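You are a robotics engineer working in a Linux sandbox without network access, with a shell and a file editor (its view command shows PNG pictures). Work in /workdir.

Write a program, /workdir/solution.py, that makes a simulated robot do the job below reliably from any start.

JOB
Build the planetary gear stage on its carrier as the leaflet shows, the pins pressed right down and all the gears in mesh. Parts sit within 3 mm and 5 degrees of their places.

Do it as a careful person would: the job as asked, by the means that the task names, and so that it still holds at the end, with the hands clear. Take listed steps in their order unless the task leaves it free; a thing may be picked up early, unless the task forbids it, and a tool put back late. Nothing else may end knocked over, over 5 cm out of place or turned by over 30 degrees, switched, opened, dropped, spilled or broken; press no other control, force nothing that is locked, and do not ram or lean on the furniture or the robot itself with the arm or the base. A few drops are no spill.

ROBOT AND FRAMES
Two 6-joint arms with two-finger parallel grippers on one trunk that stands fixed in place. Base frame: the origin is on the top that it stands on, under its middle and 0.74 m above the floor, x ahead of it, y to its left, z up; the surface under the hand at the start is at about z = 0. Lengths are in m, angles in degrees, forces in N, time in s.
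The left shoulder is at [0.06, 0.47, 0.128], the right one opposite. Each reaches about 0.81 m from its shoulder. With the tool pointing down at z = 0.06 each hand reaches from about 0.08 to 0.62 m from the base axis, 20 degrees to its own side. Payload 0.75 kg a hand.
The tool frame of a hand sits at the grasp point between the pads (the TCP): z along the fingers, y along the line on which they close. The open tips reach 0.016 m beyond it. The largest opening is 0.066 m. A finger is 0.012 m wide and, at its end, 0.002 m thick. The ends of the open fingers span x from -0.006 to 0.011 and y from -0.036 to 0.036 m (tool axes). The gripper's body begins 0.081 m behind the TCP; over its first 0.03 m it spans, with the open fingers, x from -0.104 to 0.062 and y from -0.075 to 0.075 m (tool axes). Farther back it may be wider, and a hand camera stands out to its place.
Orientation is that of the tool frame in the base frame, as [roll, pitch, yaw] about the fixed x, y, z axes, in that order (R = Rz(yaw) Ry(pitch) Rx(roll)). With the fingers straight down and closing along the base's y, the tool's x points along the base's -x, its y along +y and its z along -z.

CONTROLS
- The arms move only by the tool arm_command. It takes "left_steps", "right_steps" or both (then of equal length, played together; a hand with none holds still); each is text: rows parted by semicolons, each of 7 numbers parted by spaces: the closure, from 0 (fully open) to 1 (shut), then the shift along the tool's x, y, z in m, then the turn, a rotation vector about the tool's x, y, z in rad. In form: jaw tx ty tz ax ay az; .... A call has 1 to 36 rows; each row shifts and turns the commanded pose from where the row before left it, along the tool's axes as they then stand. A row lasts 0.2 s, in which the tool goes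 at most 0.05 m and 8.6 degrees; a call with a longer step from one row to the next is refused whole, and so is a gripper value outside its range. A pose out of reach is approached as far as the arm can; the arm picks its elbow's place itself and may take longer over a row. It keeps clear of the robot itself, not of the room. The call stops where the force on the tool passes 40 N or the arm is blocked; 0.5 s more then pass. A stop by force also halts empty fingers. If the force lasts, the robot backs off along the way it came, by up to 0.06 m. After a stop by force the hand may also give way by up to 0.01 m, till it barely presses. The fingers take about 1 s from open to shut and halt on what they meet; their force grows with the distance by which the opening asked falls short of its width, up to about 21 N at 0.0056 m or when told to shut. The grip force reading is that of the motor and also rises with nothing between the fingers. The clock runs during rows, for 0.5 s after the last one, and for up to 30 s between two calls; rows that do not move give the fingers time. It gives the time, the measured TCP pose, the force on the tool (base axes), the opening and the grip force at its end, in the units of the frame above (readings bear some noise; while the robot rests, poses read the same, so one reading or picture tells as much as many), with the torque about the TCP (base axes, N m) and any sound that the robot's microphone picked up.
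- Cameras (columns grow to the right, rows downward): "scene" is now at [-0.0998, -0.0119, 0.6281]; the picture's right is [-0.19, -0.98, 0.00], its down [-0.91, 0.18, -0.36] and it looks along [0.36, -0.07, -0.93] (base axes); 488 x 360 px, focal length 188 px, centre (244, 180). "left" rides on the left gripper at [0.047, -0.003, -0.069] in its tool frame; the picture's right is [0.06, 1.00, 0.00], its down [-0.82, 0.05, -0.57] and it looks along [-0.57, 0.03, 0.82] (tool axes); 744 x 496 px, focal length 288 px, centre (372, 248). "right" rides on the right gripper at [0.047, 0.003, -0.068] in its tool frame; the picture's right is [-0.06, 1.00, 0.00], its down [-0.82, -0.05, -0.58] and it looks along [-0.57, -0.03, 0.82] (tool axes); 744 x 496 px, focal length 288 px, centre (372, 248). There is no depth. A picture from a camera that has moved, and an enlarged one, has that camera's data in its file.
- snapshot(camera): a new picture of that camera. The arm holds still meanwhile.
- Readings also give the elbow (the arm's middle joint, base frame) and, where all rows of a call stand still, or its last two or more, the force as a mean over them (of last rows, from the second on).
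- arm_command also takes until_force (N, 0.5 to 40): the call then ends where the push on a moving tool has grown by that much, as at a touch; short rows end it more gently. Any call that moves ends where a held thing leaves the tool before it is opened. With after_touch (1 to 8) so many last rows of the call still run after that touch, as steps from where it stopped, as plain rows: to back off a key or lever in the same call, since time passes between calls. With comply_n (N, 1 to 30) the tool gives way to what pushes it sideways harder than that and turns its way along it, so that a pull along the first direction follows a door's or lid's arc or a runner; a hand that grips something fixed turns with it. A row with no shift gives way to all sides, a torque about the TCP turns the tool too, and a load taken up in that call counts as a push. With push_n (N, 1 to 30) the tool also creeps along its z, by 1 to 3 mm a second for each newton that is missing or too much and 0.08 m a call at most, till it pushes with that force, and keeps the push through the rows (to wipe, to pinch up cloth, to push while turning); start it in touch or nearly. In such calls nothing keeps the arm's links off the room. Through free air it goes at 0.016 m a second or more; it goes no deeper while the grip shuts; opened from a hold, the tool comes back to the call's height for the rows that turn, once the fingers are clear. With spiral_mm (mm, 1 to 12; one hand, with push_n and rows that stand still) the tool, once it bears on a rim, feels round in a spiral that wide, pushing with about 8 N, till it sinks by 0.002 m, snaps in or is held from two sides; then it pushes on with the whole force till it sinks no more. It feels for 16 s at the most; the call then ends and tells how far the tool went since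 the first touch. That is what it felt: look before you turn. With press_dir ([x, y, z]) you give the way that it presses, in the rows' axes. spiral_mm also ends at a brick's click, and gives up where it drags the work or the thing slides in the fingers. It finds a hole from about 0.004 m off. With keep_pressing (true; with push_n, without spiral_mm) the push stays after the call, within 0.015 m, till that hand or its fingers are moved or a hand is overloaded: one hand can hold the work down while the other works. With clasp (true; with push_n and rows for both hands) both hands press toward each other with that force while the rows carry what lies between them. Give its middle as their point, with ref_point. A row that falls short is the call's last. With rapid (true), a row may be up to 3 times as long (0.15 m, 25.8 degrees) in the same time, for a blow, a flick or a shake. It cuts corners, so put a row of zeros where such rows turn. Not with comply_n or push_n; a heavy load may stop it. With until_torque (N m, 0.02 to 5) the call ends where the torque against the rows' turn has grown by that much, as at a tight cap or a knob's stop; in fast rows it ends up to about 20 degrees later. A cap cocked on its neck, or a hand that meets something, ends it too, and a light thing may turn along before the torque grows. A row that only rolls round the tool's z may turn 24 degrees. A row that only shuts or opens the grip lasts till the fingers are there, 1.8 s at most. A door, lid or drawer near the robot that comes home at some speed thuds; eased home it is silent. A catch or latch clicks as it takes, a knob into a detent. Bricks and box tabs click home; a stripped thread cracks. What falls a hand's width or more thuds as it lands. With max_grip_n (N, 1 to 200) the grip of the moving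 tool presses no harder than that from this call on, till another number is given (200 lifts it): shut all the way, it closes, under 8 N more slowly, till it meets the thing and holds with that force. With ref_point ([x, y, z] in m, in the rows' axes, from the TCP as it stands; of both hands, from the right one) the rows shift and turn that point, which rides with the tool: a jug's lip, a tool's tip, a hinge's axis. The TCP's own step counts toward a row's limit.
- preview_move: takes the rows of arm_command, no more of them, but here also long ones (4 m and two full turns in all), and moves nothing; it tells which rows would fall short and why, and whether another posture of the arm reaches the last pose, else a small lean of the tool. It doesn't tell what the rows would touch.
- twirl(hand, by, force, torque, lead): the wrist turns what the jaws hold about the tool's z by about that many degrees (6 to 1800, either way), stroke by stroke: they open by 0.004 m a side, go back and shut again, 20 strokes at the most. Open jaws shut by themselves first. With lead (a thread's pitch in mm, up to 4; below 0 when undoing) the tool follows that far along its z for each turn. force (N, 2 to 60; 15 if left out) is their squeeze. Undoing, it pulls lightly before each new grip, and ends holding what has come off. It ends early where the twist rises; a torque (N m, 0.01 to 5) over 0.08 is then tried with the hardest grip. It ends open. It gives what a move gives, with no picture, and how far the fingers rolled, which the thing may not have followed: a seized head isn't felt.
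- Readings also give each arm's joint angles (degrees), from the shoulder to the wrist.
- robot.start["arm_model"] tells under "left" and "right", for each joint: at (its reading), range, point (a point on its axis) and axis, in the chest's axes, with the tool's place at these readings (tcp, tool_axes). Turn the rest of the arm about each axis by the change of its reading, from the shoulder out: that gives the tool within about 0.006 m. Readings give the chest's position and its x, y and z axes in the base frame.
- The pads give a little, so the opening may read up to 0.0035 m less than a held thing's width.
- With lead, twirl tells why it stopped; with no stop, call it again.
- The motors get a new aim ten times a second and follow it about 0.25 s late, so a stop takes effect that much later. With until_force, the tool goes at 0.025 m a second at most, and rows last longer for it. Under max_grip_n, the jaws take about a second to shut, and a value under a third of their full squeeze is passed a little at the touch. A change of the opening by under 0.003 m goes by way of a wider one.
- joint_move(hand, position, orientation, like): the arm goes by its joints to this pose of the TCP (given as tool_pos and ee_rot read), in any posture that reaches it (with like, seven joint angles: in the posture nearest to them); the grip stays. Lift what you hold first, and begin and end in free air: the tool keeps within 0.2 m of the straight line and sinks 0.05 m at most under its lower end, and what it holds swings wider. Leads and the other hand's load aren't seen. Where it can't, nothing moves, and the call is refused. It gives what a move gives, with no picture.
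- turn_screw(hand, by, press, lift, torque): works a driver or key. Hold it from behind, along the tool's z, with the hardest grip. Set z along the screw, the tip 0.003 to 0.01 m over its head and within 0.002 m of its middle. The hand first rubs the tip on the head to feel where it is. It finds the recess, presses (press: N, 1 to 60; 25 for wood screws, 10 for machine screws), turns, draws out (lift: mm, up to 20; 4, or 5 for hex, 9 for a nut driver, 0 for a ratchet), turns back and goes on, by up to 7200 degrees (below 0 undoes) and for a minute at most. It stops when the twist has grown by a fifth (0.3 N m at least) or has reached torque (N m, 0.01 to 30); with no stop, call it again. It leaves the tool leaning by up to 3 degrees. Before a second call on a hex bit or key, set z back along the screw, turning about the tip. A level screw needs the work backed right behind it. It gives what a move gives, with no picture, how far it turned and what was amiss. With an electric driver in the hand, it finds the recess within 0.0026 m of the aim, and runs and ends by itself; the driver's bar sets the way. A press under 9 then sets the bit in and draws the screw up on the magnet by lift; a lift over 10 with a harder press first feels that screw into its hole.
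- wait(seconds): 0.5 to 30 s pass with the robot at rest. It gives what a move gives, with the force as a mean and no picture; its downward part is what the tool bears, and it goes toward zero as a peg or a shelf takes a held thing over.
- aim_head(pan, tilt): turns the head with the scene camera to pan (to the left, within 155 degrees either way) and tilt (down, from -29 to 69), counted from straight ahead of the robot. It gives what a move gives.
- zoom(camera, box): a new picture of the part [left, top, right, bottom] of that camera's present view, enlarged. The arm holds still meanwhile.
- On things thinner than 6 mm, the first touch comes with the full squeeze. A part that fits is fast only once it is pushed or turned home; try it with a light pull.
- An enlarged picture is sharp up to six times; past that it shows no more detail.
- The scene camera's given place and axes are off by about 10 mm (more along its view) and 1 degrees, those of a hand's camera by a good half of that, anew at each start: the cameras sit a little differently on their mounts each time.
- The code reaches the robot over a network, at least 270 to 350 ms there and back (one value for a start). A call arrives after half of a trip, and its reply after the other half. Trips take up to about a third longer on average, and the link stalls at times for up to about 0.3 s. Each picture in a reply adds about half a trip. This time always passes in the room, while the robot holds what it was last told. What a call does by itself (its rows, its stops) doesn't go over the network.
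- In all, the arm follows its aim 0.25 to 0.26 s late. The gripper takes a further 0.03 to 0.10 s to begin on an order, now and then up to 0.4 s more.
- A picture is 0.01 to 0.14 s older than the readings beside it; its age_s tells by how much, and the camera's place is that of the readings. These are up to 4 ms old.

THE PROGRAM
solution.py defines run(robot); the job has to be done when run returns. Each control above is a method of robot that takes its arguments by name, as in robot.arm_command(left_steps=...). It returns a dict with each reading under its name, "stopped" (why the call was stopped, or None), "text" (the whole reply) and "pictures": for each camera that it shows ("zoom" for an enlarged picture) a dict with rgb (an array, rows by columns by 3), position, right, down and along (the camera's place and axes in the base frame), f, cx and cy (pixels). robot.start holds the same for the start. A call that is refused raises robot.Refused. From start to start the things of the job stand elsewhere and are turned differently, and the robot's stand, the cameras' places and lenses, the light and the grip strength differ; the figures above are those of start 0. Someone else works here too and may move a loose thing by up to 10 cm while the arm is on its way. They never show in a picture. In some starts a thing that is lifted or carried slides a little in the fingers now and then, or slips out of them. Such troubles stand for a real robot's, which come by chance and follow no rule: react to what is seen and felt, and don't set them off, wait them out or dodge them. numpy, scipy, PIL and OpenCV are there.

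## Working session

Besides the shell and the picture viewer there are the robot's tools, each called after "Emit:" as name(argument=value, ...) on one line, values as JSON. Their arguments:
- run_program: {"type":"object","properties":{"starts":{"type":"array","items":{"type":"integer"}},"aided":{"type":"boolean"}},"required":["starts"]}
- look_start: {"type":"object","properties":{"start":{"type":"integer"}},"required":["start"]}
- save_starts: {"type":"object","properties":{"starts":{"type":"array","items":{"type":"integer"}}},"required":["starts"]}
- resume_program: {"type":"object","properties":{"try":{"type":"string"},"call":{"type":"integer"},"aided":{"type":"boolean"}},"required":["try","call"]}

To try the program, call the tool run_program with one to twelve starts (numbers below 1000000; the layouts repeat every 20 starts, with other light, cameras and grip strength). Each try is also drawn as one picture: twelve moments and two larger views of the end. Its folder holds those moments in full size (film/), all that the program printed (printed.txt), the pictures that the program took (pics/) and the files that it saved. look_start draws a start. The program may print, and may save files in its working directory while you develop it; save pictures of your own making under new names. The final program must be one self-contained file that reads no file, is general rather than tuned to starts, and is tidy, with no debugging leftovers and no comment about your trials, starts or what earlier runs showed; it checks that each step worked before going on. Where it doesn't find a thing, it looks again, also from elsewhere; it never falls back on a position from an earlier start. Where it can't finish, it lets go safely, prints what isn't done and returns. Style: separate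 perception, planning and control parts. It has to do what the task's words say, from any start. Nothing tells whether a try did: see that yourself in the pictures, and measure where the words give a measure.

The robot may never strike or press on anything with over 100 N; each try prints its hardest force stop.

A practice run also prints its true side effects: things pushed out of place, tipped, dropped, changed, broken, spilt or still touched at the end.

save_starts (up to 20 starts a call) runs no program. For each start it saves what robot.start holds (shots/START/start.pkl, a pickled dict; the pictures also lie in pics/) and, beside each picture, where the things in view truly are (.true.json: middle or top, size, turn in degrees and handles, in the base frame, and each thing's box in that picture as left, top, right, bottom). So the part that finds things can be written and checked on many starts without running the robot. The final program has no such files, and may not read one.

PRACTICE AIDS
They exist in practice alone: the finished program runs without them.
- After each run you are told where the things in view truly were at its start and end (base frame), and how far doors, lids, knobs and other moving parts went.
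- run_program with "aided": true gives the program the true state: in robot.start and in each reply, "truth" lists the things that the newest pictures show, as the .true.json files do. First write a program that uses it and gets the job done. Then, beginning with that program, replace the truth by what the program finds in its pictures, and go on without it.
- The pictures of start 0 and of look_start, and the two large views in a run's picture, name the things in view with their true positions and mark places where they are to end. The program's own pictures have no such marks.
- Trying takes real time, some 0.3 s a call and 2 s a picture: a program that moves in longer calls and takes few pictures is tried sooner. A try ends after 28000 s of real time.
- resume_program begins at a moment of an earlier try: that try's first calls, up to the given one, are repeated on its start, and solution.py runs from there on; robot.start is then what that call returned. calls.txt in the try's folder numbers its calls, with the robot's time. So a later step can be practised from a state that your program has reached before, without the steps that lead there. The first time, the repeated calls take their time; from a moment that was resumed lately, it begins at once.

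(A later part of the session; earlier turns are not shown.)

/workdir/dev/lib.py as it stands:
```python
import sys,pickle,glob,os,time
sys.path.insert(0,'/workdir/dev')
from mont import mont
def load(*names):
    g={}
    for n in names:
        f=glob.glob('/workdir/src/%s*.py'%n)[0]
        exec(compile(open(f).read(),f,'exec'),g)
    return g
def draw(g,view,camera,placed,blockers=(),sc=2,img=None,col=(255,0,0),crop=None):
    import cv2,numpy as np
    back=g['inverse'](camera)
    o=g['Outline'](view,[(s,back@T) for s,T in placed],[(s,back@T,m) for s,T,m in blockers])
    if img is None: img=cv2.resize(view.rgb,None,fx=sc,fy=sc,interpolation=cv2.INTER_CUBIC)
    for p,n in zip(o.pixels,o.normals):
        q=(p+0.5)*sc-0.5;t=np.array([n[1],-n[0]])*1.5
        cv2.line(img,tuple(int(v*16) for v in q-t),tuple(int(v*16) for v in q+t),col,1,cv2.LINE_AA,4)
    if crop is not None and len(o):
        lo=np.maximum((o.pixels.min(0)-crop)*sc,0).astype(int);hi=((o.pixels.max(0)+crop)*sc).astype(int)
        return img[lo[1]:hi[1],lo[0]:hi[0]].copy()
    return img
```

```bash
cd /workdir; F='s/array//g; s/  */ /g'; echo S4; grep -h "lower\|wriggle\|TEXT\|TRUTH" runs/012_start4/log.txt | sed "$F" | cut -c1-150 | head -22; echo S3; awk '/CKPT 2/{n++} n' runs/012_start3/log.txt | grep -v "set_fing" | sed "$F" | cut -c1-130 | head -60;  grep -h "lower\|wriggle\|TEXT\|TRUTH" runs/012_start3/log.txt | sed "$F" | cut -c1-150 | head -7
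```

```text
S4
 59.6 c31 p14 TEXT ['heard: snap']
 59.6 c31 p14 lower -> (True, ([-0.47, -0.06, 1.23, 0.24, -0.23, 0.05]), ([ 1. , 1.3, 12.9]))
 68.0 c37 p15 TRUTH [182.67 -49.98 14. ] [('planet pin', [0.183, -0.05, 0.034], 1, [0.014, 0.054])]
 97.6 c53 p20 TEXT ['heard: snap']
 97.6 c53 p20 lower -> (True, ([-0.45, 0.24, 0.29, 0.33, 0. , 0.2 ]), ([-1.6, -4.7, 10.3]))
 106.2 c59 p21 TRUTH [133.25 -21.27 14. ] [('planet pin', [0.133, -0.021, 0.034], 1, [0.014, 0.054])]
 135.2 c74 p25 lower -> (True, ([-0.13, 0.93, 3.19, 0.73, 0. , -0.06]), ([ 0. , -3.4, 14.8]))
 140.3 c75 p25 wriggle -> (True, ([-0.49, 0.25, 2.4 , 0.3 , -0.14, 0.13]), ([-0.7, -3.3, 4. ]))
 147.5 c77 p25 wriggle -> (True, ([ -1.05, -7.04, -13.18, -1.53, 0.06, 0.28]), ([ 0.6, 3.3, 13.9]))
 154.0 c82 p26 TRUTH [133.1 -78.43 14. ] [('planet pin', [0.132, -0.082, 0.044], 9, [0.023, 0.065])]
 214.4 c103 p33 lower -> (True, ([-0.36, -0.04, 0.23, 0.15, 0.09, 0.06]), ([ 0. , -0.1, 11.8]))
 221.2 c108 p34 TRUTH [182.67 -49.98 26. ] [('flanged bronze bush', [0.183, -0.05, 0.034], 0, [0.026, 0.043])]
 253.9 c123 p38 lower -> (True, ([-0.31, 0.16, -0.48, -0.1 , 0.09, 0.08]), ([-0.4, -1.3, 15.3]))
 260.6 c128 p39 TRUTH [133.25 -21.27 26. ] [('flanged bronze bush', [0.134, -0.022, 0.034], 0, [0.026, 0.043])]
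 299.0 c145 p43 lower -> (True, ([-0.49, -6.44, 25.15, -2.98, -0.19, -0.1 ]), ([ 0.6, -3. , 32.8]))
 304.1 c146 p43 wriggle -> (True, ([-0.44, -6.02, 25.17, -2.67, -0.38, -0.1 ]), ([-0.2, -3.8, 27.6]))
 309.3 c147 p43 wriggle -> (True, ([-0.26, -6.03, 25.07, -2.57, -0.28, -0.03]), ([-0.1, -3.7, 27.5]))
 332.3 c163 p47 lower -> (True, ([-0.9 , 0.06, 0.54, 0.03, 0.07, 0.01]), ([ 0.4, -4.9, 15.7]))
 339.1 c168 p48 TRUTH [133.1 -78.43 26. ] [('flanged bronze bush', [0.133, -0.079, 0.034], 0, [0.026, 0.043])]
 383.3 c184 p52 lower -> (True, ([-0.13, -0.9 , -0.61, -0.06, 0.02, 0.02]), ([ 0. , -0.6, 10. ]))
 390.1 c189 p53 TRUTH [182.67 -49.98 28. ] [('planet gear', [0.183, -0.051, 0.035], 0, [0.028, 0.042])]
 417.7 c202 p57 lower -> (True, ([-0.55, -0.79, -0.86, -0.2 , 0.18, 0.05]), ([ 0.4, 1.1, 15.3]))
S3
 105.3 c61 p20 CKPT 2 call 61
 105.3 c61 p20 pick ('right', 'pin', ([ 214.52, -334.1 , 4. ]), 'tilt 0')
 112.8 c63 p20 travel -> ('right', ([ 1.08, 0.5 , 0.11, 0.31, 0.13, -0.38]), 'q', ([ 39., -23., 137., 2., 67., 3.]))
 112.8 c64 p21 fit#25 v17 rack 0.73 n271 [ 0.48 0.3 1.22 0.17 0.15 -0.12]
 112.8 c64 p21 fit#26 v17 pin 0.66 n62 [ 0.24 0.06 -0.13 -0. -0.13 0. ]
 115.3 c66 p22 fit#27 v18 rack 0.71 n225 [ 0.21 -0.35 -0.53 0.01 0.24 -0.02]
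 115.3 c66 p22 fit#28 v18 pin 0.59 n62 [ 0.05 -0. -0.14 -0.04 -0.05 -0. ]
 117.1 c67 p22 poise -> (True, ([-0.05, 0.45, -0. , 0.01, -0.21, 0.03]), 'h 0.2', {'tries': 4})
 120.7 c69 p22 pick -> [-0.21 0. 0.2 0.12 -0.12 -0.03]
 124.6 c70 p22 travel -> ('right', ([-0.95, -0.36, 1.01, 0.02, -0.02, 0.33]), 'q', ([ 78., 13., 102., 2., 66., -3.]))
 124.6 c71 p23 fit#29 v19 pin 0.76 n80 [-0.08 -0.14 -0.97 -0.44 -0.01 -0. ]
 124.6 c71 p23 fit#30 v19 fixture 0.67 n217 [ 0.13 0.95 -0.23 -0.32 -0.19 0.06]
 124.6 c71 p23 _sight_work -> ('part-home', ([-0.29, -0.17, 26.35]), 'lean 0.9')
 129.0 c74 p23 poise -> (True, ([-0.16, -0.54, -0. , -0.05, 0.18, -0.22]), 'h 5.0', {'tries': 5})
 129.0 c75 p24 fit#31 v20 pin 0.67 n80 [ 0.03 0.04 -0.05 -0.1 -0.01 -0. ]
 129.0 c75 p24 fit#32 v20 fixture 0.63 n192 [-0.03 0.27 -0.42 -0.06 0.01 -0.03]
 129.0 c75 p24 _sight_work -> ('part-home', ([ 1.04, 2.55, 16.42]), 'lean 1.1')
 129.0 c75 p24 poise -> (False, ([-0.78, -1.15, -0. , -0.27, 0.12, -0. ]), 'h 5.3', {'tries': 0})
 132.4 c77 p24 poise -> (True, ([ 0.39, 0.37, -0. , 0.15, -0.15, 0.1 ]), 'h 5.7', {'tries': 5})
 132.4 c78 p25 fit#33 v21 pin 0.70 n80 [ 0. -0.02 0.01 0.09 0.03 0. ]
 132.4 c78 p25 fit#34 v21 fixture 0.64 n195 [ 0.11 0. 0.3 0.02 -0.02 -0.02]
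 132.4 c78 p25 _sight_work -> ('part-home', ([ 0.6 , 1.89, 16.64]), 'lean 0.8')
 132.4 c78 p25 poise -> (True, ([-0.33, -0.44, -0. , -0.03, -0.07, -0. ]), 'h 5.5', {'tries': 0})
 136.1 c79 p25 lower -> (True, ([ 1.6 , 4.33, 6.71, 1.26, -0.42, -0.01]), ([ 1.2, 0.6, 18.4]))
 141.1 c80 p25 wriggle -> (True, ([ 1.42, 3.81, 6.28, 0.97, -0.28, -0.12]), ([-1. , -5.4, 6. ]))
 146.1 c81 p25 wriggle -> (True, ([ 1.42, 4.1 , 6.27, 0.89, -0.17, -0.32]), ([ 0. , -4. , 3.9]))
 147.7 c83 p26 fit#35 v22 pin 0.60 n79 [-0.37 -0.12 -5.56 0.75 3.15 -0. ]
 147.7 c83 p26 fit#36 v22 fixture 0.64 n195 [-0.13 -0.17 0.01 -0.04 0. -0. ]
 147.7 c83 p26 _sight_work -> ('part-home', ([ 1.34, 1.14, 22.46]), 'lean 2.9')
 154.5 c88 p26 poise -> (False, ([-0.2 , -0.69, -0. , 0.23, -0.12, -0.47]), 'h 4.8', {'tries': 5})
 154.5 c89 p27 fit#37 v23 pin 0.76 n81 [ 1.36 0.16 -1.29 -0.29 1.83 -0. ]
 154.5 c89 p27 fit#38 v23 fixture 0.60 n170 [0.17 0.36 0.02 0.03 0.01 0.02]
 154.5 c89 p27 _sight_work -> ('part-home', ([ 0.46, 0.29, 17.25]), 'lean 1.2')
 154.5 c89 p27 poise -> (False, ([-0.14, 1.33, -0. , 2.01, -0.66, -0. ]), 'h 6.1', {'tries': 0})
 156.4 c90 p27 poise -> (True, ([ 0.37, 0.28, -0. , 0.25, -0.19, -0.31]), 'h 4.5', {'tries': 5})
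 156.4 c91 p28 fit#39 v24 pin 0.75 n81 [-0.03 0. 0.06 0.02 0.07 -0. ]
 156.4 c91 p28 fit#40 v24 fixture 0.60 n174 [-0.32 0.09 -0.07 -0.03 0.02 0.03]
 156.4 c91 p28 _sight_work -> ('part-home', ([ 0.54, 1.78, 15.48]), 'lean 0.5')
 156.4 c91 p28 poise -> (True, ([-0.31, -0.62, -0. , 0.13, -0.14, -0. ]), 'h 4.4', {'tries': 0})
 160.1 c92 p28 lower -> (True, ([ 0.51, 0.95, 4.96, 0.92, -0.2 , 0.11]), ([-0.8, -1.4, 17.4]))
 165.1 c93 p28 wriggle -> (True, ([-0.08, 0.46, 4.05, 0.71, -0.27, 0.1 ]), ([-0.4, 0. , 6.4]))
 170.2 c94 p28 wriggle -> (True, ([-0.05, 0.51, 4. , 0.56, 0.14, -0.08]), ([ 0.2, -1.1, 6.4]))
 171.8 c96 p29 fit#41 v25 pin 0.53 n79 [-2.03 -0.18 -3.53 0.35 -1.19 -0. ]
 171.8 c96 p29 fit#42 v25 fixture 0.63 n174 [ 0.38 -0.03 0.03 0.06 0.04 -0.01]
 171.8 c96 p29 _sight_work -> ('part-home', ([ 0.78, 1.53, 21.83]), 'lean 1.1')
 173.8 c97 p29 poise -> (True, ([ 0.37, 0.27, -0. , 0.27, 0.22, -0.04]), 'h 5.7', {'tries': 5})
 173.8 c98 p30 fit#43 v26 pin 0.81 n80 [ 3.1 0.22 -4.45 -0.27 -4.73 0. ]
 173.8 c98 p30 fit#44 v26 fixture 0.59 n161 [-0.15 -0.31 0.02 -0.03 -0.04 0.01]
 173.8 c98 p30 _sight_work -> ('part-home', ([ 0.3 , 0.6 , 21.13]), 'lean 5.6')
 173.8 c98 p30 poise -> (False, ([ 0.2 , 1.97, -0. , -4.07, 0.33, 0. ]), 'h 9.9', {'tries': 0})
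 177.0 c100 p30 poise -> (True, ([ 0.38, -0.32, -0. , -0.44, 0.09, 0.13]), 'h 4.5', {'tries': 5})
 177.0 c101 p31 fit#45 v27 pin 0.76 n80 [ 0.08 0.01 -0.17 0.01 -0.12 0. ]
 177.0 c101 p31 fit#46 v27 fixture 0.57 n146 [ 0.1 -0.02 -0.23 -0.13 -0.05 -0.03]
 177.0 c101 p31 _sight_work -> ('part-home', ([ 0.32, 2.36, 15.97]), 'lean 1.5')
 177.0 c101 p31 poise -> (False, ([-0.08, -1.07, -0. , -0.78, 0.11, -0. ]), 'h 4.9', {'tries': 0})
 179.1 c102 p31 poise -> (True, ([ 0.13, -0.31, -0. , -0.6 , 0.05, -0. ]), 'h 5.0', {'tries': 5})
 179.1 c103 p32 fit#47 v28 pin 0.76 n80 [ 0. 0.01 -0.02 -0.04 -0.02 -0. ]
 179.1 c103 p32 fit#48 v28 fixture 0.57 n147 [-0.02 -0.01 0. 0.01 -0. 0.01]
 179.1 c103 p32 _sight_work -> ('part-home', ([ 0.7 , 2.46, 16.11]), 'lean 1.6')
 179.1 c103 p32 poise -> (False, ([-0.46, -1.13, -0. , -0.82, 0.07, -0. ]), 'h 5.0', {'tries': 0})
 58.8 c32 p14 TEXT ['heard: snap']
 58.8 c32 p14 lower -> (True, ([-0.07, 0.47, 0.28, 0.23, 0.22, -0.02]), ([ 0.2, -0.9, 11.1]))
 66.8 c38 p15 TRUTH [182.54 -49.93 14. ] [('planet pin', [0.183, -0.05, 0.034], 1, [0.014, 0.054])]
 97.3 c55 p19 TEXT ['heard: snap']
 97.3 c55 p19 lower -> (True, ([-0.74, 0.48, 0.05, 0.46, 0.1 , 0.23]), ([-0.9, 1.4, 12.6]))
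 105.3 c61 p20 TRUTH [133.09 -21.27 14. ] [('planet pin', [0.133, -0.021, 0.034], 1, [0.014, 0.054])]
 136.1 c79 p25 lower -> (True, ([ 1.6 , 4.33, 6.71, 1.26, -0.42, -0.01]), ([ 1.2, 0.6, 18.4]))
```

```bash
cd /workdir/dev && python3 ov.py 012_start3 v19,33+34,39+40,v26 1.25 2; tail -32 ../runs/012_start3/log.txt | sed 's/array//g; s/  */ /g' | cut -c1-130 | head -22
```

```text
 198.6 c111 p33 wriggle -> (True, ([ 0.12, 2.12, 3.34, 0.38, -0.11, -0.03]), ([-0.4, -0.7, 7.7]))
 200.2 c113 p34 fit#51 v30 pin 0.49 n84 [-0.31 -0.39 -2.65 -0.05 -4.43 -0. ]
 200.2 c113 p34 fit#52 v30 fixture 0.57 n146 [-0.26 0.01 -0.11 -0.07 0. -0.03]
 200.2 c113 p34 _sight_work -> ('part-home', ([ 1.04, 2.24, 19.94]), 'lean 4.9')
 203.5 c115 p34 poise -> (True, ([-0.41, -0.14, -0. , 0.25, 0.38, -0.04]), 'h 4.5', {'tries': 5})
 203.5 c116 p35 fit#53 v31 pin 0.56 n83 [ 2.29 0.17 -3.82 -0.21 -3.9 0. ]
 203.5 c116 p35 fit#54 v31 fixture 0.59 n126 [ 0.27 0.19 -0.19 -0.12 -0.09 -0.03]
 203.5 c116 p35 _sight_work -> ('part-home', ([ 0.76, 0.99, 19.54]), 'lean 4.7')
 203.5 c116 p35 poise -> (False, ([-0.36, 1.19, -0. , -3.39, 0.52, -0. ]), 'h 8.4', {'tries': 0})
 210.4 c121 p35 poise -> (True, ([-0.46, -0.21, -0. , 0.21, 0.4 , -0.85]), 'h 4.4', {'tries': 5})
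 210.4 c122 p36 fit#55 v32 pin 0.82 n82 [ 0.87 0.25 -2. 0.35 -0.56 0. ]
 210.4 c122 p36 fit#56 v32 fixture 0.54 n112 [-0.21 -0.22 -0.02 -0.08 -0.02 0.05]
 210.4 c122 p36 _sight_work -> ('part-home', ([ 1.24, 1.85, 17.56]), 'lean 1.6')
 210.4 c122 p36 poise -> (False, ([-0.94, -0.16, -0. , -0.32, 0.76, -0.01]), 'h 6.4', {'tries': 0})
 216.0 c126 p36 poise -> (True, ([ 0.36, 0.32, -0. , -0.17, 0.34, -0.5 ]), 'h 6.8', {'tries': 5})
 216.0 c127 p37 fit#57 v33 pin 0.80 n82 [ 0.01 -0.01 -0. -0.01 -0. -0. ]
 216.0 c127 p37 fit#58 v33 fixture 0.57 n118 [ 0.02 -0.01 -0.26 -0. -0. -0.02]
 216.0 c127 p37 _sight_work -> ('part-home', ([ 0.66, 2.17, 18.12]), 'lean 1.5')
 216.0 c127 p37 poise -> (True, ([-0.33, -0.34, -0. , -0.35, 0.33, -0.01]), 'h 7.0', {'tries': 0})
 219.5 c128 p37 lower -> (True, ([ 0.1 , -0.4 , 11.67, 0.4 , 0.08, -0. ]), ([-1.8, -5.9, 32.2]))
 224.6 c129 p37 wriggle -> (True, ([-0.1 , -0.48, 11.69, 0.48, -0.13, 0.14]), ([ -4.2, -16.7, 19.8]))
 229.6 c130 p37 wriggle -> (True, ([-0.08, -0.3 , 11.75, 0.11, 0.11, -0.21]), ([ -3.5, -16.4, 18.6]))
```

View /workdir/pics/m.png

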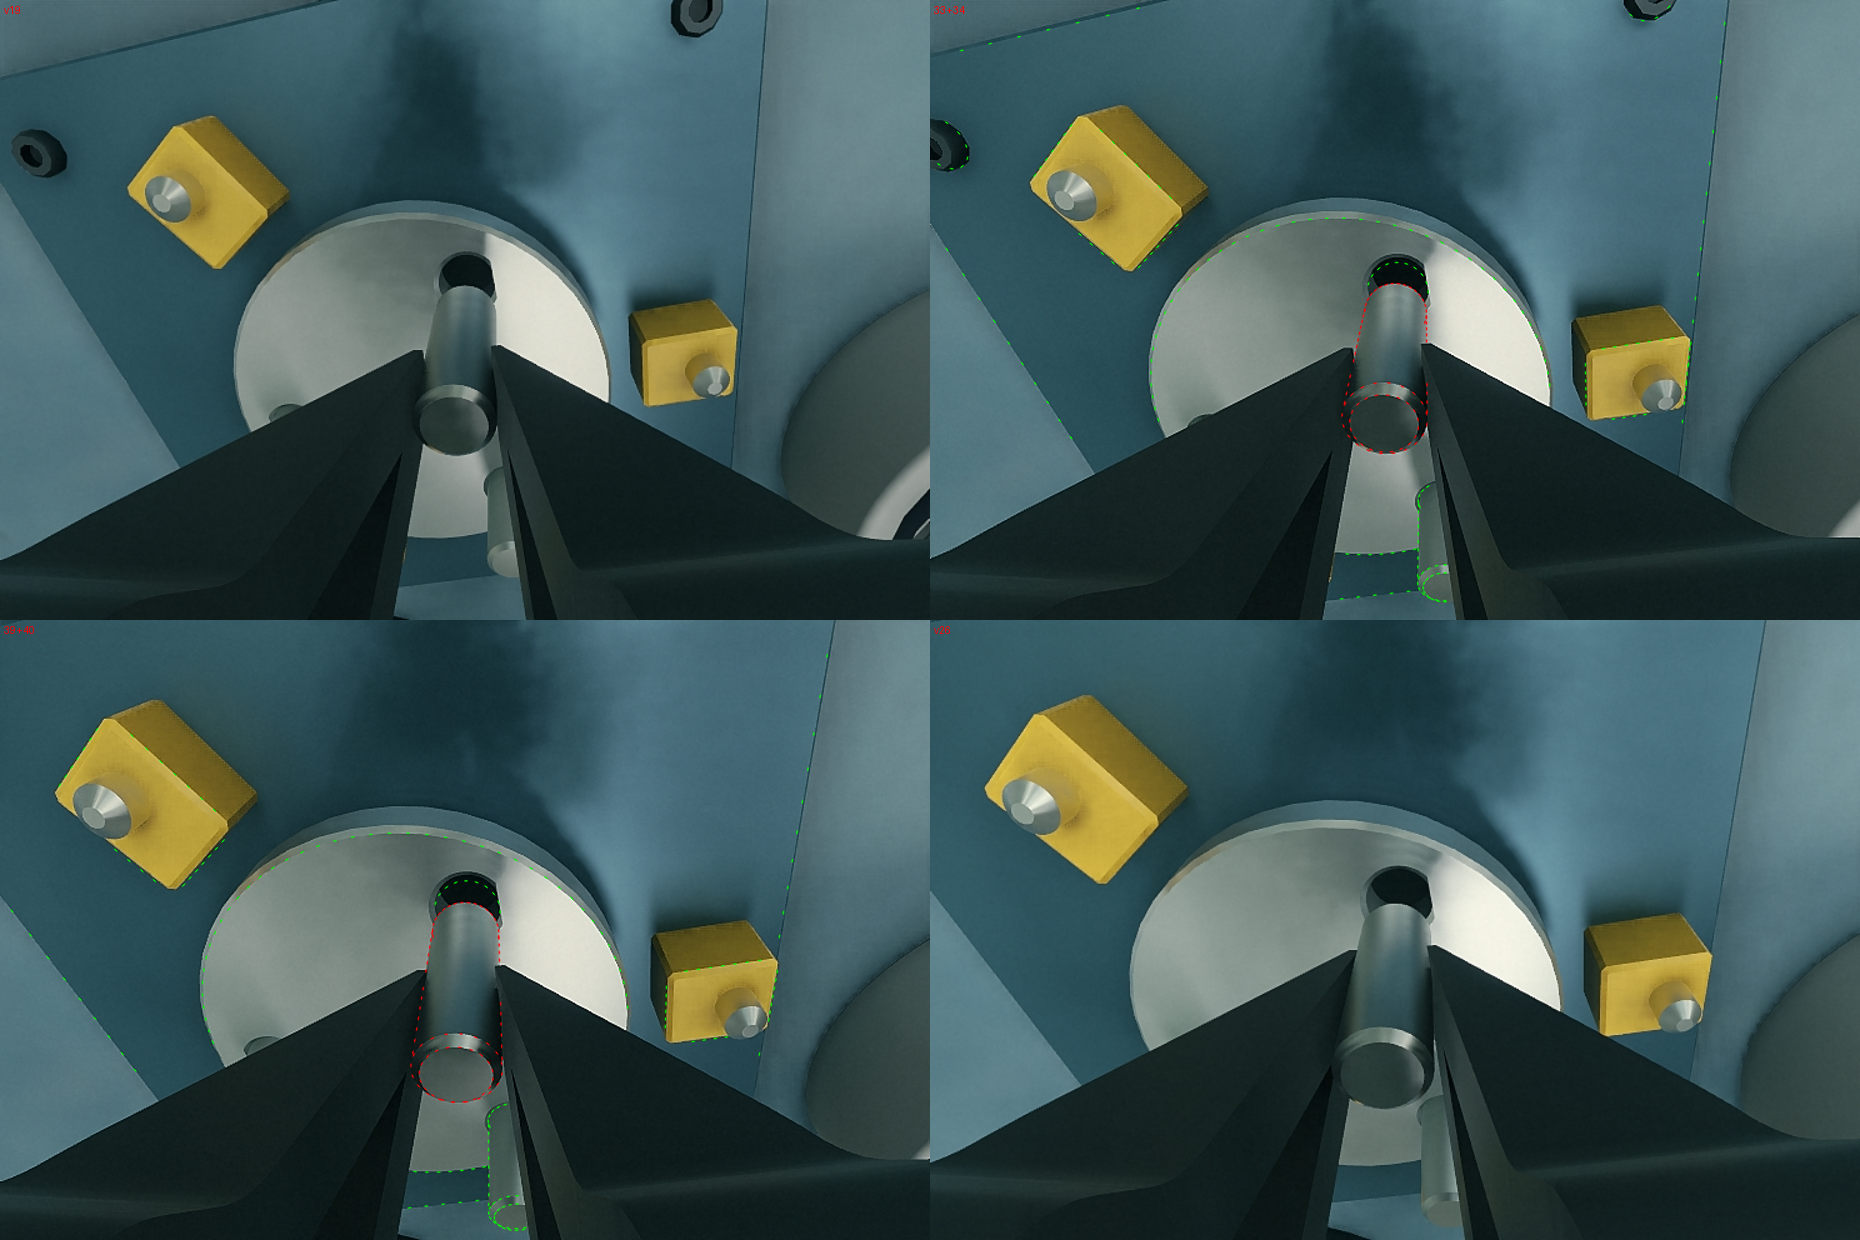

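```bash
cd /workdir; ls; wc -l src/* dev/*.py; cat src/a_geom.py src/b_edges.py
```

```text
dev
pics
runs
shots
solution.py
src
start0
   103 src/a_geom.py
   292 src/b_edges.py
   181 src/c_parts.py
   102 src/d_scene.py
   118 src/e_sight.py
   134 src/f_plan.py
   131 src/g_linkage.py
   183 src/h_arm.py
   148 src/i_skills.py
    40 src/j_main.py
    52 dev/ba.py
    38 dev/base.py
     7 dev/build.py
    86 dev/fingba.py
    50 dev/fixba.py
    23 dev/fixgeo.py
    27 dev/kin.py
    43 dev/kinfit.py
    21 dev/lib.py
    12 dev/mont.py
    21 dev/mv.py
    23 dev/mv2.py
    18 dev/mv3.py
    23 dev/ov.py
    32 dev/partba.py
    30 dev/rackba.py
    24 dev/scn.py
     9 dev/show.py
     8 dev/steps.py
    39 dev/stiff.py
    20 dev/t_fing.py
    22 dev/t_scene.py
    33 dev/t_scene2.py
    84 dev/trace.py
    11 dev/x1.py
    35 dev/x_prev.py
    22 dev/x_scene.py
    33 dev/x_steps.py
  2278 total
import math

import cv2
import numpy as np
from scipy.ndimage import median_filter
from scipy.spatial import ConvexHull
from scipy.spatial.transform import Rotation

MM = 1e-3
DEG = math.pi / 180
UP = np.array([0.0, 0.0, 1.0])


# ======================================================================================
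# Geometry: poses are 4 x 4 matrices, lengths are in metres, angles in radians
# ======================================================================================

def rot(vector):
    return cv2.Rodrigues(np.array(vector, float).reshape(3, 1))[0]


def about_y(a):
    c, s = math.cos(a), math.sin(a)
    return np.array([[c, 0, s], [0, 1, 0], [-s, 0, c]])


def about_z(a):
    c, s = math.cos(a), math.sin(a)
    return np.array([[c, -s, 0], [s, c, 0], [0, 0, 1]])


def rotvec(matrix):
    return Rotation.from_matrix(matrix[:3, :3]).as_rotvec()


def pose(position=(0, 0, 0), rotation=None):
    T = np.eye(4)
    T[:3, 3] = position
    if rotation is not None:
        T[:3, :3] = rotation
    return T


def upright(x, y, z=0.0, yaw=0.0):
    return pose((x, y, z), about_z(yaw))


def inverse(T):
    return pose(-T[:3, :3].T @ T[:3, 3], T[:3, :3].T)


def carry(T, points):
    return np.asarray(points, float) @ T[:3, :3].T + T[:3, 3]


def nudged(T, step):
    """T shifted by step[:3] and turned about its own origin by step[3:], both in the outer frame."""
    return pose(T[:3, 3] + step[:3], rot(step[3:]) @ T[:3, :3])


def difference(A, B):
    """The step that nudges B to A."""
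    return np.r_[A[:3, 3] - B[:3, 3], rotvec(A[:3, :3] @ B[:3, :3].T)]


def raised(T, height):
    return nudged(T, np.r_[UP * height, 0, 0, 0])


def unit(v):
    return v / np.maximum(np.linalg.norm(v, axis=-1, keepdims=True), 1e-12)


def heading(angle):
    return np.array([math.cos(angle), math.sin(angle), 0.0])


def bearing(v):
    return math.atan2(v[1], v[0])


def wrap(angle, period=2 * math.pi):
    return (angle + period / 2) % period - period / 2


def lean(T):
    """Angle between the z axis of a pose and the vertical."""
    return math.acos(np.clip(T[2, 2], -1, 1))


def turn_between(a, b):
    axis = np.cross(a, b)
    return rot(unit(axis) * math.atan2(np.linalg.norm(axis), a @ b))


def levelled(T, height=0.0):
    """The upright pose that shares with T the point at this height on its axis."""
    R = turn_between(T[:3, 2], UP) @ T[:3, :3]
    return pose(carry(T, UP * height) - UP * height, R)


def ease(share):
    return 0.5 - 0.5 * math.cos(math.pi * share)


# ======================================================================================
# Perception: edge models and their fit to pictures
# ======================================================================================

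# What an edge looks like when crossed outward: the change of (brightness, warmth).
ANY, DARKER, LIGHTER, BLUER = (0, 0), (-1, 0), (1, 0), (0, -1)


class Shape:
    """Sample points on the edges of a thing, with the solids that can hide them."""

    def __init__(self):
        self.samples = np.zeros((0, 12))    # point, tangent, outward direction, look, weight
        self.barrels = []                   # round walls, whose outline depends on the view
        self.tubes = []
        self.blocks = []                    # convex solids, as the planes that bound them

    def add(self, points, tangents, outward, look, weight):
        n = len(points)
        block = np.c_[points, np.broadcast_to(tangents, (n, 3)), np.broadcast_to(outward, (n, 3)),
                      np.tile([*look, weight], (n, 1))]
        self.samples = np.r_[self.samples, block]

    def circle(self, radius, z, look=ANY, at=(0, 0), count=36, weight=1.0, arc=(0, 2 * math.pi)):
        a = arc[0] + (np.arange(count) + 0.5) / count * (arc[1] - arc[0])
        out = np.c_[np.cos(a), np.sin(a), 0 * a]
        self.add(radius * out + [at[0], at[1], z], np.cross(UP, out), out, look, weight)

    def line(self, a, b, outward, look=ANY, count=10, weight=1.0):
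        a, b = np.array(a, float), np.array(b, float)
        s = (np.arange(count)[:, None] + 0.5) / count
        self.add(a + s * (b - a), unit(b - a), outward, look, weight)

    def barrel(self, radius, z0, z1, look=ANY, at=(0, 0), count=8, weight=1.0):
        self.barrels.append((np.array(at[:2], float), radius, z0, z1, look, count, weight))

    def tube(self, inner, outer, z0, z1, at=(0, 0)):
        self.tubes.append((np.array(at[:2], float), inner, outer, z0, z1))

    def block(self, corners):
        self.blocks.append(np.unique(ConvexHull(corners).equations.round(6), axis=0))

    def prism(self, outline, z0, z1):
        self.block([(c[0], c[1], z) for c in outline for z in (z0, z1)])

    def distance(self, points):
        """A lower bound of each point's distance from the solids; negative inside them."""
        nearest = np.full(len(points), np.inf)
        for at, inner, outer, z0, z1 in self.tubes:
            r = np.linalg.norm(points[:, :2] - at, axis=1)
            beside = np.maximum(r - outer, inner - r) if inner else r - outer
            over = np.maximum(points[:, 2] - z1, z0 - points[:, 2])
            nearest = np.minimum(nearest, np.where(np.minimum(beside, over) > 0, np.hypot(beside, over),
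                                                   np.maximum(beside, over)))
        for planes in self.blocks:
            nearest = np.minimum(nearest, (points @ planes[:, :3].T + planes[:, 3]).max(1))
        return nearest

    def in_metres(self):
        """Scales a shape that was drawn in millimetres."""
        self.samples[:, :3] *= MM
        self.barrels = [(at * MM, r * MM, z0 * MM, z1 * MM, *rest) for at, r, z0, z1, *rest in self.barrels]
        self.tubes = [tuple(value * MM for value in tube) for tube in self.tubes]
        self.blocks = [planes * [1, 1, 1, MM] for planes in self.blocks]
        return self

    def seen_from(self, eye):
        """All edge samples for a camera at eye (in the shape's frame)."""
        outline = Shape()
        for at, radius, z0, z1, look, count, weight in self.barrels:
            to_eye = eye[:2] - at
            distance = np.linalg.norm(to_eye)
            if distance > 1.3 * radius:
                for side in (-1, 1):
                    out = heading(bearing(to_eye) + side * math.acos(radius / distance))
                    foot = np.r_[at, 0] + radius * out
                    outline.line(foot + UP * z0, foot + UP * z1, out, look, count, weight)
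        return np.r_[self.samples, outline.samples]

    def hides(self, points, eye, grow):
        """Which points the solids, grown by a margin, hide from eye (all in the shape's frame)."""
        ray = eye - points
        hidden = np.zeros(len(points), bool)
        rise = np.where(np.abs(ray[:, 2]) < 1e-9, 1e-9, ray[:, 2])
        run = np.maximum((ray[:, :2] ** 2).sum(1), 1e-12)
        for at, inner, outer, z0, z1 in self.tubes:
            a, b = (z0 - grow - points[:, 2]) / rise, (z1 + grow - points[:, 2]) / rise
            near, far = np.maximum(np.minimum(a, b), 0), np.minimum(np.maximum(a, b), 1)
            offset = points[:, :2] - at
            closest = np.clip(-(offset * ray[:, :2]).sum(1) / run, near, far)
            radii = [np.linalg.norm(offset + t[:, None] * ray[:, :2], axis=1) for t in (closest, near, far)]
            hidden |= (far > near) & (radii[0] < outer + grow) & (np.maximum(radii[1], radii[2]) > inner - grow)
        for planes in self.blocks:
            height = points @ planes[:, :3].T + planes[:, 3] - grow
            slope = ray @ planes[:, :3].T
            slope[np.abs(slope) < 1e-12] = 1e-12
            t = -height / slope
            near = np.maximum(np.where(slope < 0, t, -np.inf).max(1), 0)
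            far = np.minimum(np.where(slope > 0, t, np.inf).min(1), 1)
            hidden |= far > near
        return hidden


class View:
    """A picture, with its brightness and warmth gradients."""

    def __init__(self, picture):
        self.rgb = np.asarray(picture["rgb"])[:, :, :3]
        self.f = float(picture["f"])
        self.centre = np.array([picture["cx"], picture["cy"]], float) - 0.5
        self.size = np.array(self.rgb.shape[1::-1])
        axes = np.array([picture["right"], picture["down"], picture["along"]], float).T
        self.reported = pose(picture["position"], Rotation.from_matrix(axes).as_matrix())
        level = self.rgb.astype(np.float32) + 20
        self.channels = np.dstack([level.mean(2), 0.7 * np.log(level[..., 0] / level[..., 2])])
        self._gradients = {}

    def gradients(self, blur):
        """Gradients scaled to the size of a step; that of brightness is relative to its surroundings."""
        if blur not in self._gradients:
            smooth = cv2.GaussianBlur(self.channels, (0, 0), blur)
            g = np.dstack([cv2.Sobel(smooth, -1, 1, 0), cv2.Sobel(smooth, -1, 0, 1)])
            g[..., ::2] /= cv2.GaussianBlur(self.channels[..., 0], (0, 0), 3 + 2 * blur)[..., None]
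            self._gradients[blur] = g * (2.5 * math.hypot(blur, 0.9) / 8)
        return self._gradients[blur]

    def pixels(self, points):
        """Pixels of points given in the camera's frame."""
        return points[..., :2] / np.maximum(points[..., 2:], 1e-3) * self.f + self.centre

    def rays(self, pixels):
        flat = (np.atleast_2d(pixels) - self.centre) / self.f
        return np.c_[flat, np.ones(len(flat))]

    def contains(self, pixels, margin=3):
        return ((pixels > margin) & (pixels < self.size - 1 - margin)).all(-1)

    def sample(self, image, pixels):
        return cv2.remap(image, pixels.astype(np.float32), None, cv2.INTER_LINEAR)

    def edge_strength(self, pixels, normals, looks, blur):
        """How much the picture at pixels (n x m x 2) looks like the n expected edges."""
        g = self.sample(self.gradients(blur), pixels)
        nx, ny = normals[:, 0, None, None], normals[:, 1, None, None]
        across, along = g[..., :2] * nx + g[..., 2:] * ny, g[..., :2] * ny - g[..., 2:] * nx
        signed = (across * looks[:, None, :]).sum(2)
        strength = np.where(looks.any(1)[:, None], signed, np.linalg.norm(across, axis=2))
        return strength - 0.5 * np.linalg.norm(along, axis=2)


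def saturate(strength):
    strength = np.maximum(strength - 0.02, 0)
    return strength / (strength + 0.06)


class Outline:
    """The edges of placed shapes that a view shows. Poses here are in the camera's frame."""

    def __init__(self, view, placed, blockers=()):
        blocks = []
        for shape, T in placed:
            s = shape.seen_from(inverse(T)[:3, 3])
            R = T[:3, :3]
            blocks.append(np.c_[carry(T, s[:, :3]), s[:, 3:6] @ R.T, s[:, 6:9] @ R.T, s[:, 9:]])
        s = np.vstack(blocks)
        s = s[(s[:, 2] > 0.01) & view.contains(view.pixels(s[:, :3]))]
        for shape, T, grow in [(shape, T, -0.3 * MM) for shape, T in placed] + list(blockers):
            back = inverse(T)
            s = s[~shape.hides(carry(back, s[:, :3]), back[:3, 3], grow)]
        self.view, self.points, self.looks, self.weights = view, s[:, :3], s[:, 9:11], s[:, 11]
        self.pixels = view.pixels(self.points)
        tangents = unit(view.pixels(self.points + 1e-5 * s[:, 3:6]) - self.pixels)
        normals = tangents[:, ::-1] * [1, -1]
        outward = ((view.pixels(self.points + 1e-5 * s[:, 6:9]) - self.pixels) * normals).sum(1)
        self.normals = normals * np.where(outward < 0, -1, 1)[:, None]

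    def __len__(self):
        return len(self.points)

    def find_edges(self, reach):
        """Looks across every sample for edges within reach (pixels); keeps the best few."""
        step = max(0.5, reach / 14)
        blur = 0.8 if step < 0.9 else 1.5 if step < 1.8 else 3.0
        s = np.arange(-reach - step, reach + 1.5 * step, step)
        spots = self.pixels[:, None] + s[None, :, None] * self.normals[:, None]
        g = self.view.edge_strength(spots, self.normals, self.looks, blur)
        left, mid, right = g[:, :-2], g[:, 1:-1], g[:, 2:]
        peak = (mid > left) & (mid >= right) & self.view.contains(spots[:, 1:-1], 1)
        offset = s[1:-1] + step * 0.5 * (left - right) / np.minimum(left - 2 * mid + right, -1e-9)
        quality = np.where(peak, saturate(mid), 0)
        best = np.argsort(-quality, axis=1)[:, :4]
        self.offsets, self.quality = np.take_along_axis(offset, best, 1), np.take_along_axis(quality, best, 1)

    def misfit(self, moved, spread):
        """Distance from each moved sample to its likeliest edge, and how much to trust that edge."""
        gap = self.offsets - ((self.view.pixels(moved) - self.pixels) * self.normals).sum(1)[:, None]
        trust = self.quality / (1 + (gap / spread) ** 2) ** 2
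        best = trust.argmax(1)[:, None]
        return np.take_along_axis(gap, best, 1)[:, 0], np.take_along_axis(trust, best, 1)[:, 0]

    def slopes(self, moved):
        """Change of each sample's pixel across its edge with its position."""
        flat = moved[:, :2] / moved[:, 2:]
        return np.c_[self.normals, -(self.normals * flat).sum(1)] * self.view.f / moved[:, 2:]

    def best_shifts(self, reach, keep):
        """The shifts of the whole outline, in pixels, that lay it best on the picture's edges."""
        step = max(1.0, reach / 22)
        blur = 0.8 if step < 1.2 else 1.5 if step < 2.6 else 3.0
        s = np.arange(-reach, reach + step / 2, step)
        shifts = np.stack(np.meshgrid(s, s), -1).reshape(-1, 2)
        use = slice(None, None, 1 + len(self) // 200)
        g = self.view.edge_strength(self.pixels[use, None] + shifts, self.normals[use], self.looks[use], blur)
        score = (self.weights[use] @ saturate(g)).reshape(len(s), -1).astype(np.float32)
        peaks = np.flatnonzero(score >= cv2.dilate(score, np.ones((5, 5))))
        return shifts[peaks[np.argsort(-score.ravel()[peaks])[:keep]]]


class Fit:
    """A fitted pose with its covariance, the share of its edges that were found, and their count."""

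    def __init__(self, T, covariance=None, score=0.0, count=0):
        self.T, self.covariance, self.score, self.count = T, covariance, score, count


def refine(views, camera, members, start, guess, covariance, blockers, reaches):
    """Moves a rigid group of shapes from start onto the edges of views that share one camera pose.

    members are (shape, pose in the group); guess and covariance are the prior on the group's pose;
    blockers are (shape, pose, margin) of things that only hide; reaches are angles at the camera.
    """
    back = inverse(camera)
    blockers = [(shape, back @ T, grow) for shape, T, grow in blockers]
    prior = np.linalg.inv(covariance)
    T = start
    for reach in reaches:
        outlines = [Outline(v, [(shape, back @ T @ P) for shape, P in members], blockers) for v in views]
        outlines = [o for o in outlines if len(o)]
        if sum(map(len, outlines)) < 10:
            return Fit(guess, covariance)
        for o in outlines:
            o.find_edges(max(reach * o.view.f, 2.5))
        undo = inverse(T) @ camera
        for share in (0.7, 0.5, 0.35, 0.25, 0.25):
            information, pull = prior.copy(), prior @ difference(guess, T)
            for o in outlines:
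                spread = max(share * reach * o.view.f, 0.8)
                moved = carry(back @ T @ undo, o.points)
                gap, trust = o.misfit(moved, spread)
                slope = o.slopes(moved) @ camera[:3, :3].T
                rows = np.c_[slope, np.cross(carry(camera, moved) - T[:3, 3], slope)]
                weighted = rows.T * (trust * o.weights / spread ** 2)
                information += weighted @ rows
                pull += weighted @ gap
            T = nudged(T, np.linalg.solve(information, pull))
    found = sum(o.weights @ o.misfit(carry(back @ T @ undo, o.points), max(2.0, o.view.f / 300))[1] for o in outlines)
    total = sum(o.weights.sum() for o in outlines)
    return Fit(T, np.linalg.inv(information), found / total, total)


def shifted_starts(view, camera, members, start, covariance, blockers, search, keep):
    """Poses near start whose outlines, shifted across the view by up to search, match it best."""
    back = inverse(camera)
    outline = Outline(view, [(shape, back @ start @ P) for shape, P in members],
                      [(shape, back @ T, grow) for shape, T, grow in blockers])
    if len(outline) < 10:
        return []
    slope = outline.slopes(outline.points) @ camera[:3, :3].T
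    rows = np.c_[slope, np.cross(carry(camera, outline.points) - start[:3, 3], slope)]
    gain = np.linalg.solve(np.linalg.inv(covariance) + rows.T @ rows / 100, rows.T / 100)
    return [nudged(start, gain @ (outline.normals @ shift)) for shift in outline.best_shifts(search * view.f, keep)]


def fit_shapes(views, camera, members, guess, covariance, blockers=(), search=0.0, reach=0.02, draws=0):
    """The best refinement from the guess, from so many draws of the prior, and from shifts of these."""
    reaches = [r for r in (reach, reach / 2, reach / 4) if r > 0.006] + [0.005, 0.004]
    steps = np.random.default_rng(0).standard_normal((draws // 2, 6)) @ np.linalg.cholesky(covariance).T
    starts = [guess] + [nudged(guess, sign * step) for step in steps for sign in (1, -1)]
    if search:
        starts = [guess] + [T for start in starts for T in shifted_starts(
            views[0], camera, members, start, covariance, blockers, search, 2 if draws else 4)]
    fits = [refine(views, camera, members, start, guess, covariance, blockers, reaches) for start in starts]
    most = max(max(fit.count for fit in fits), 1)
    return max(fits, key=lambda fit: fit.score * math.sqrt(fit.count / most))


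def spread(shift, turn, rise=None, spin=None):
    """Covariance of a pose from the deviations of its level shift, tilt, rise and spin."""
    rise, spin = shift if rise is None else rise, turn if spin is None else spin
    return np.diag(np.array([shift, shift, rise, turn, turn, spin]) ** 2 + 1e-14)
```

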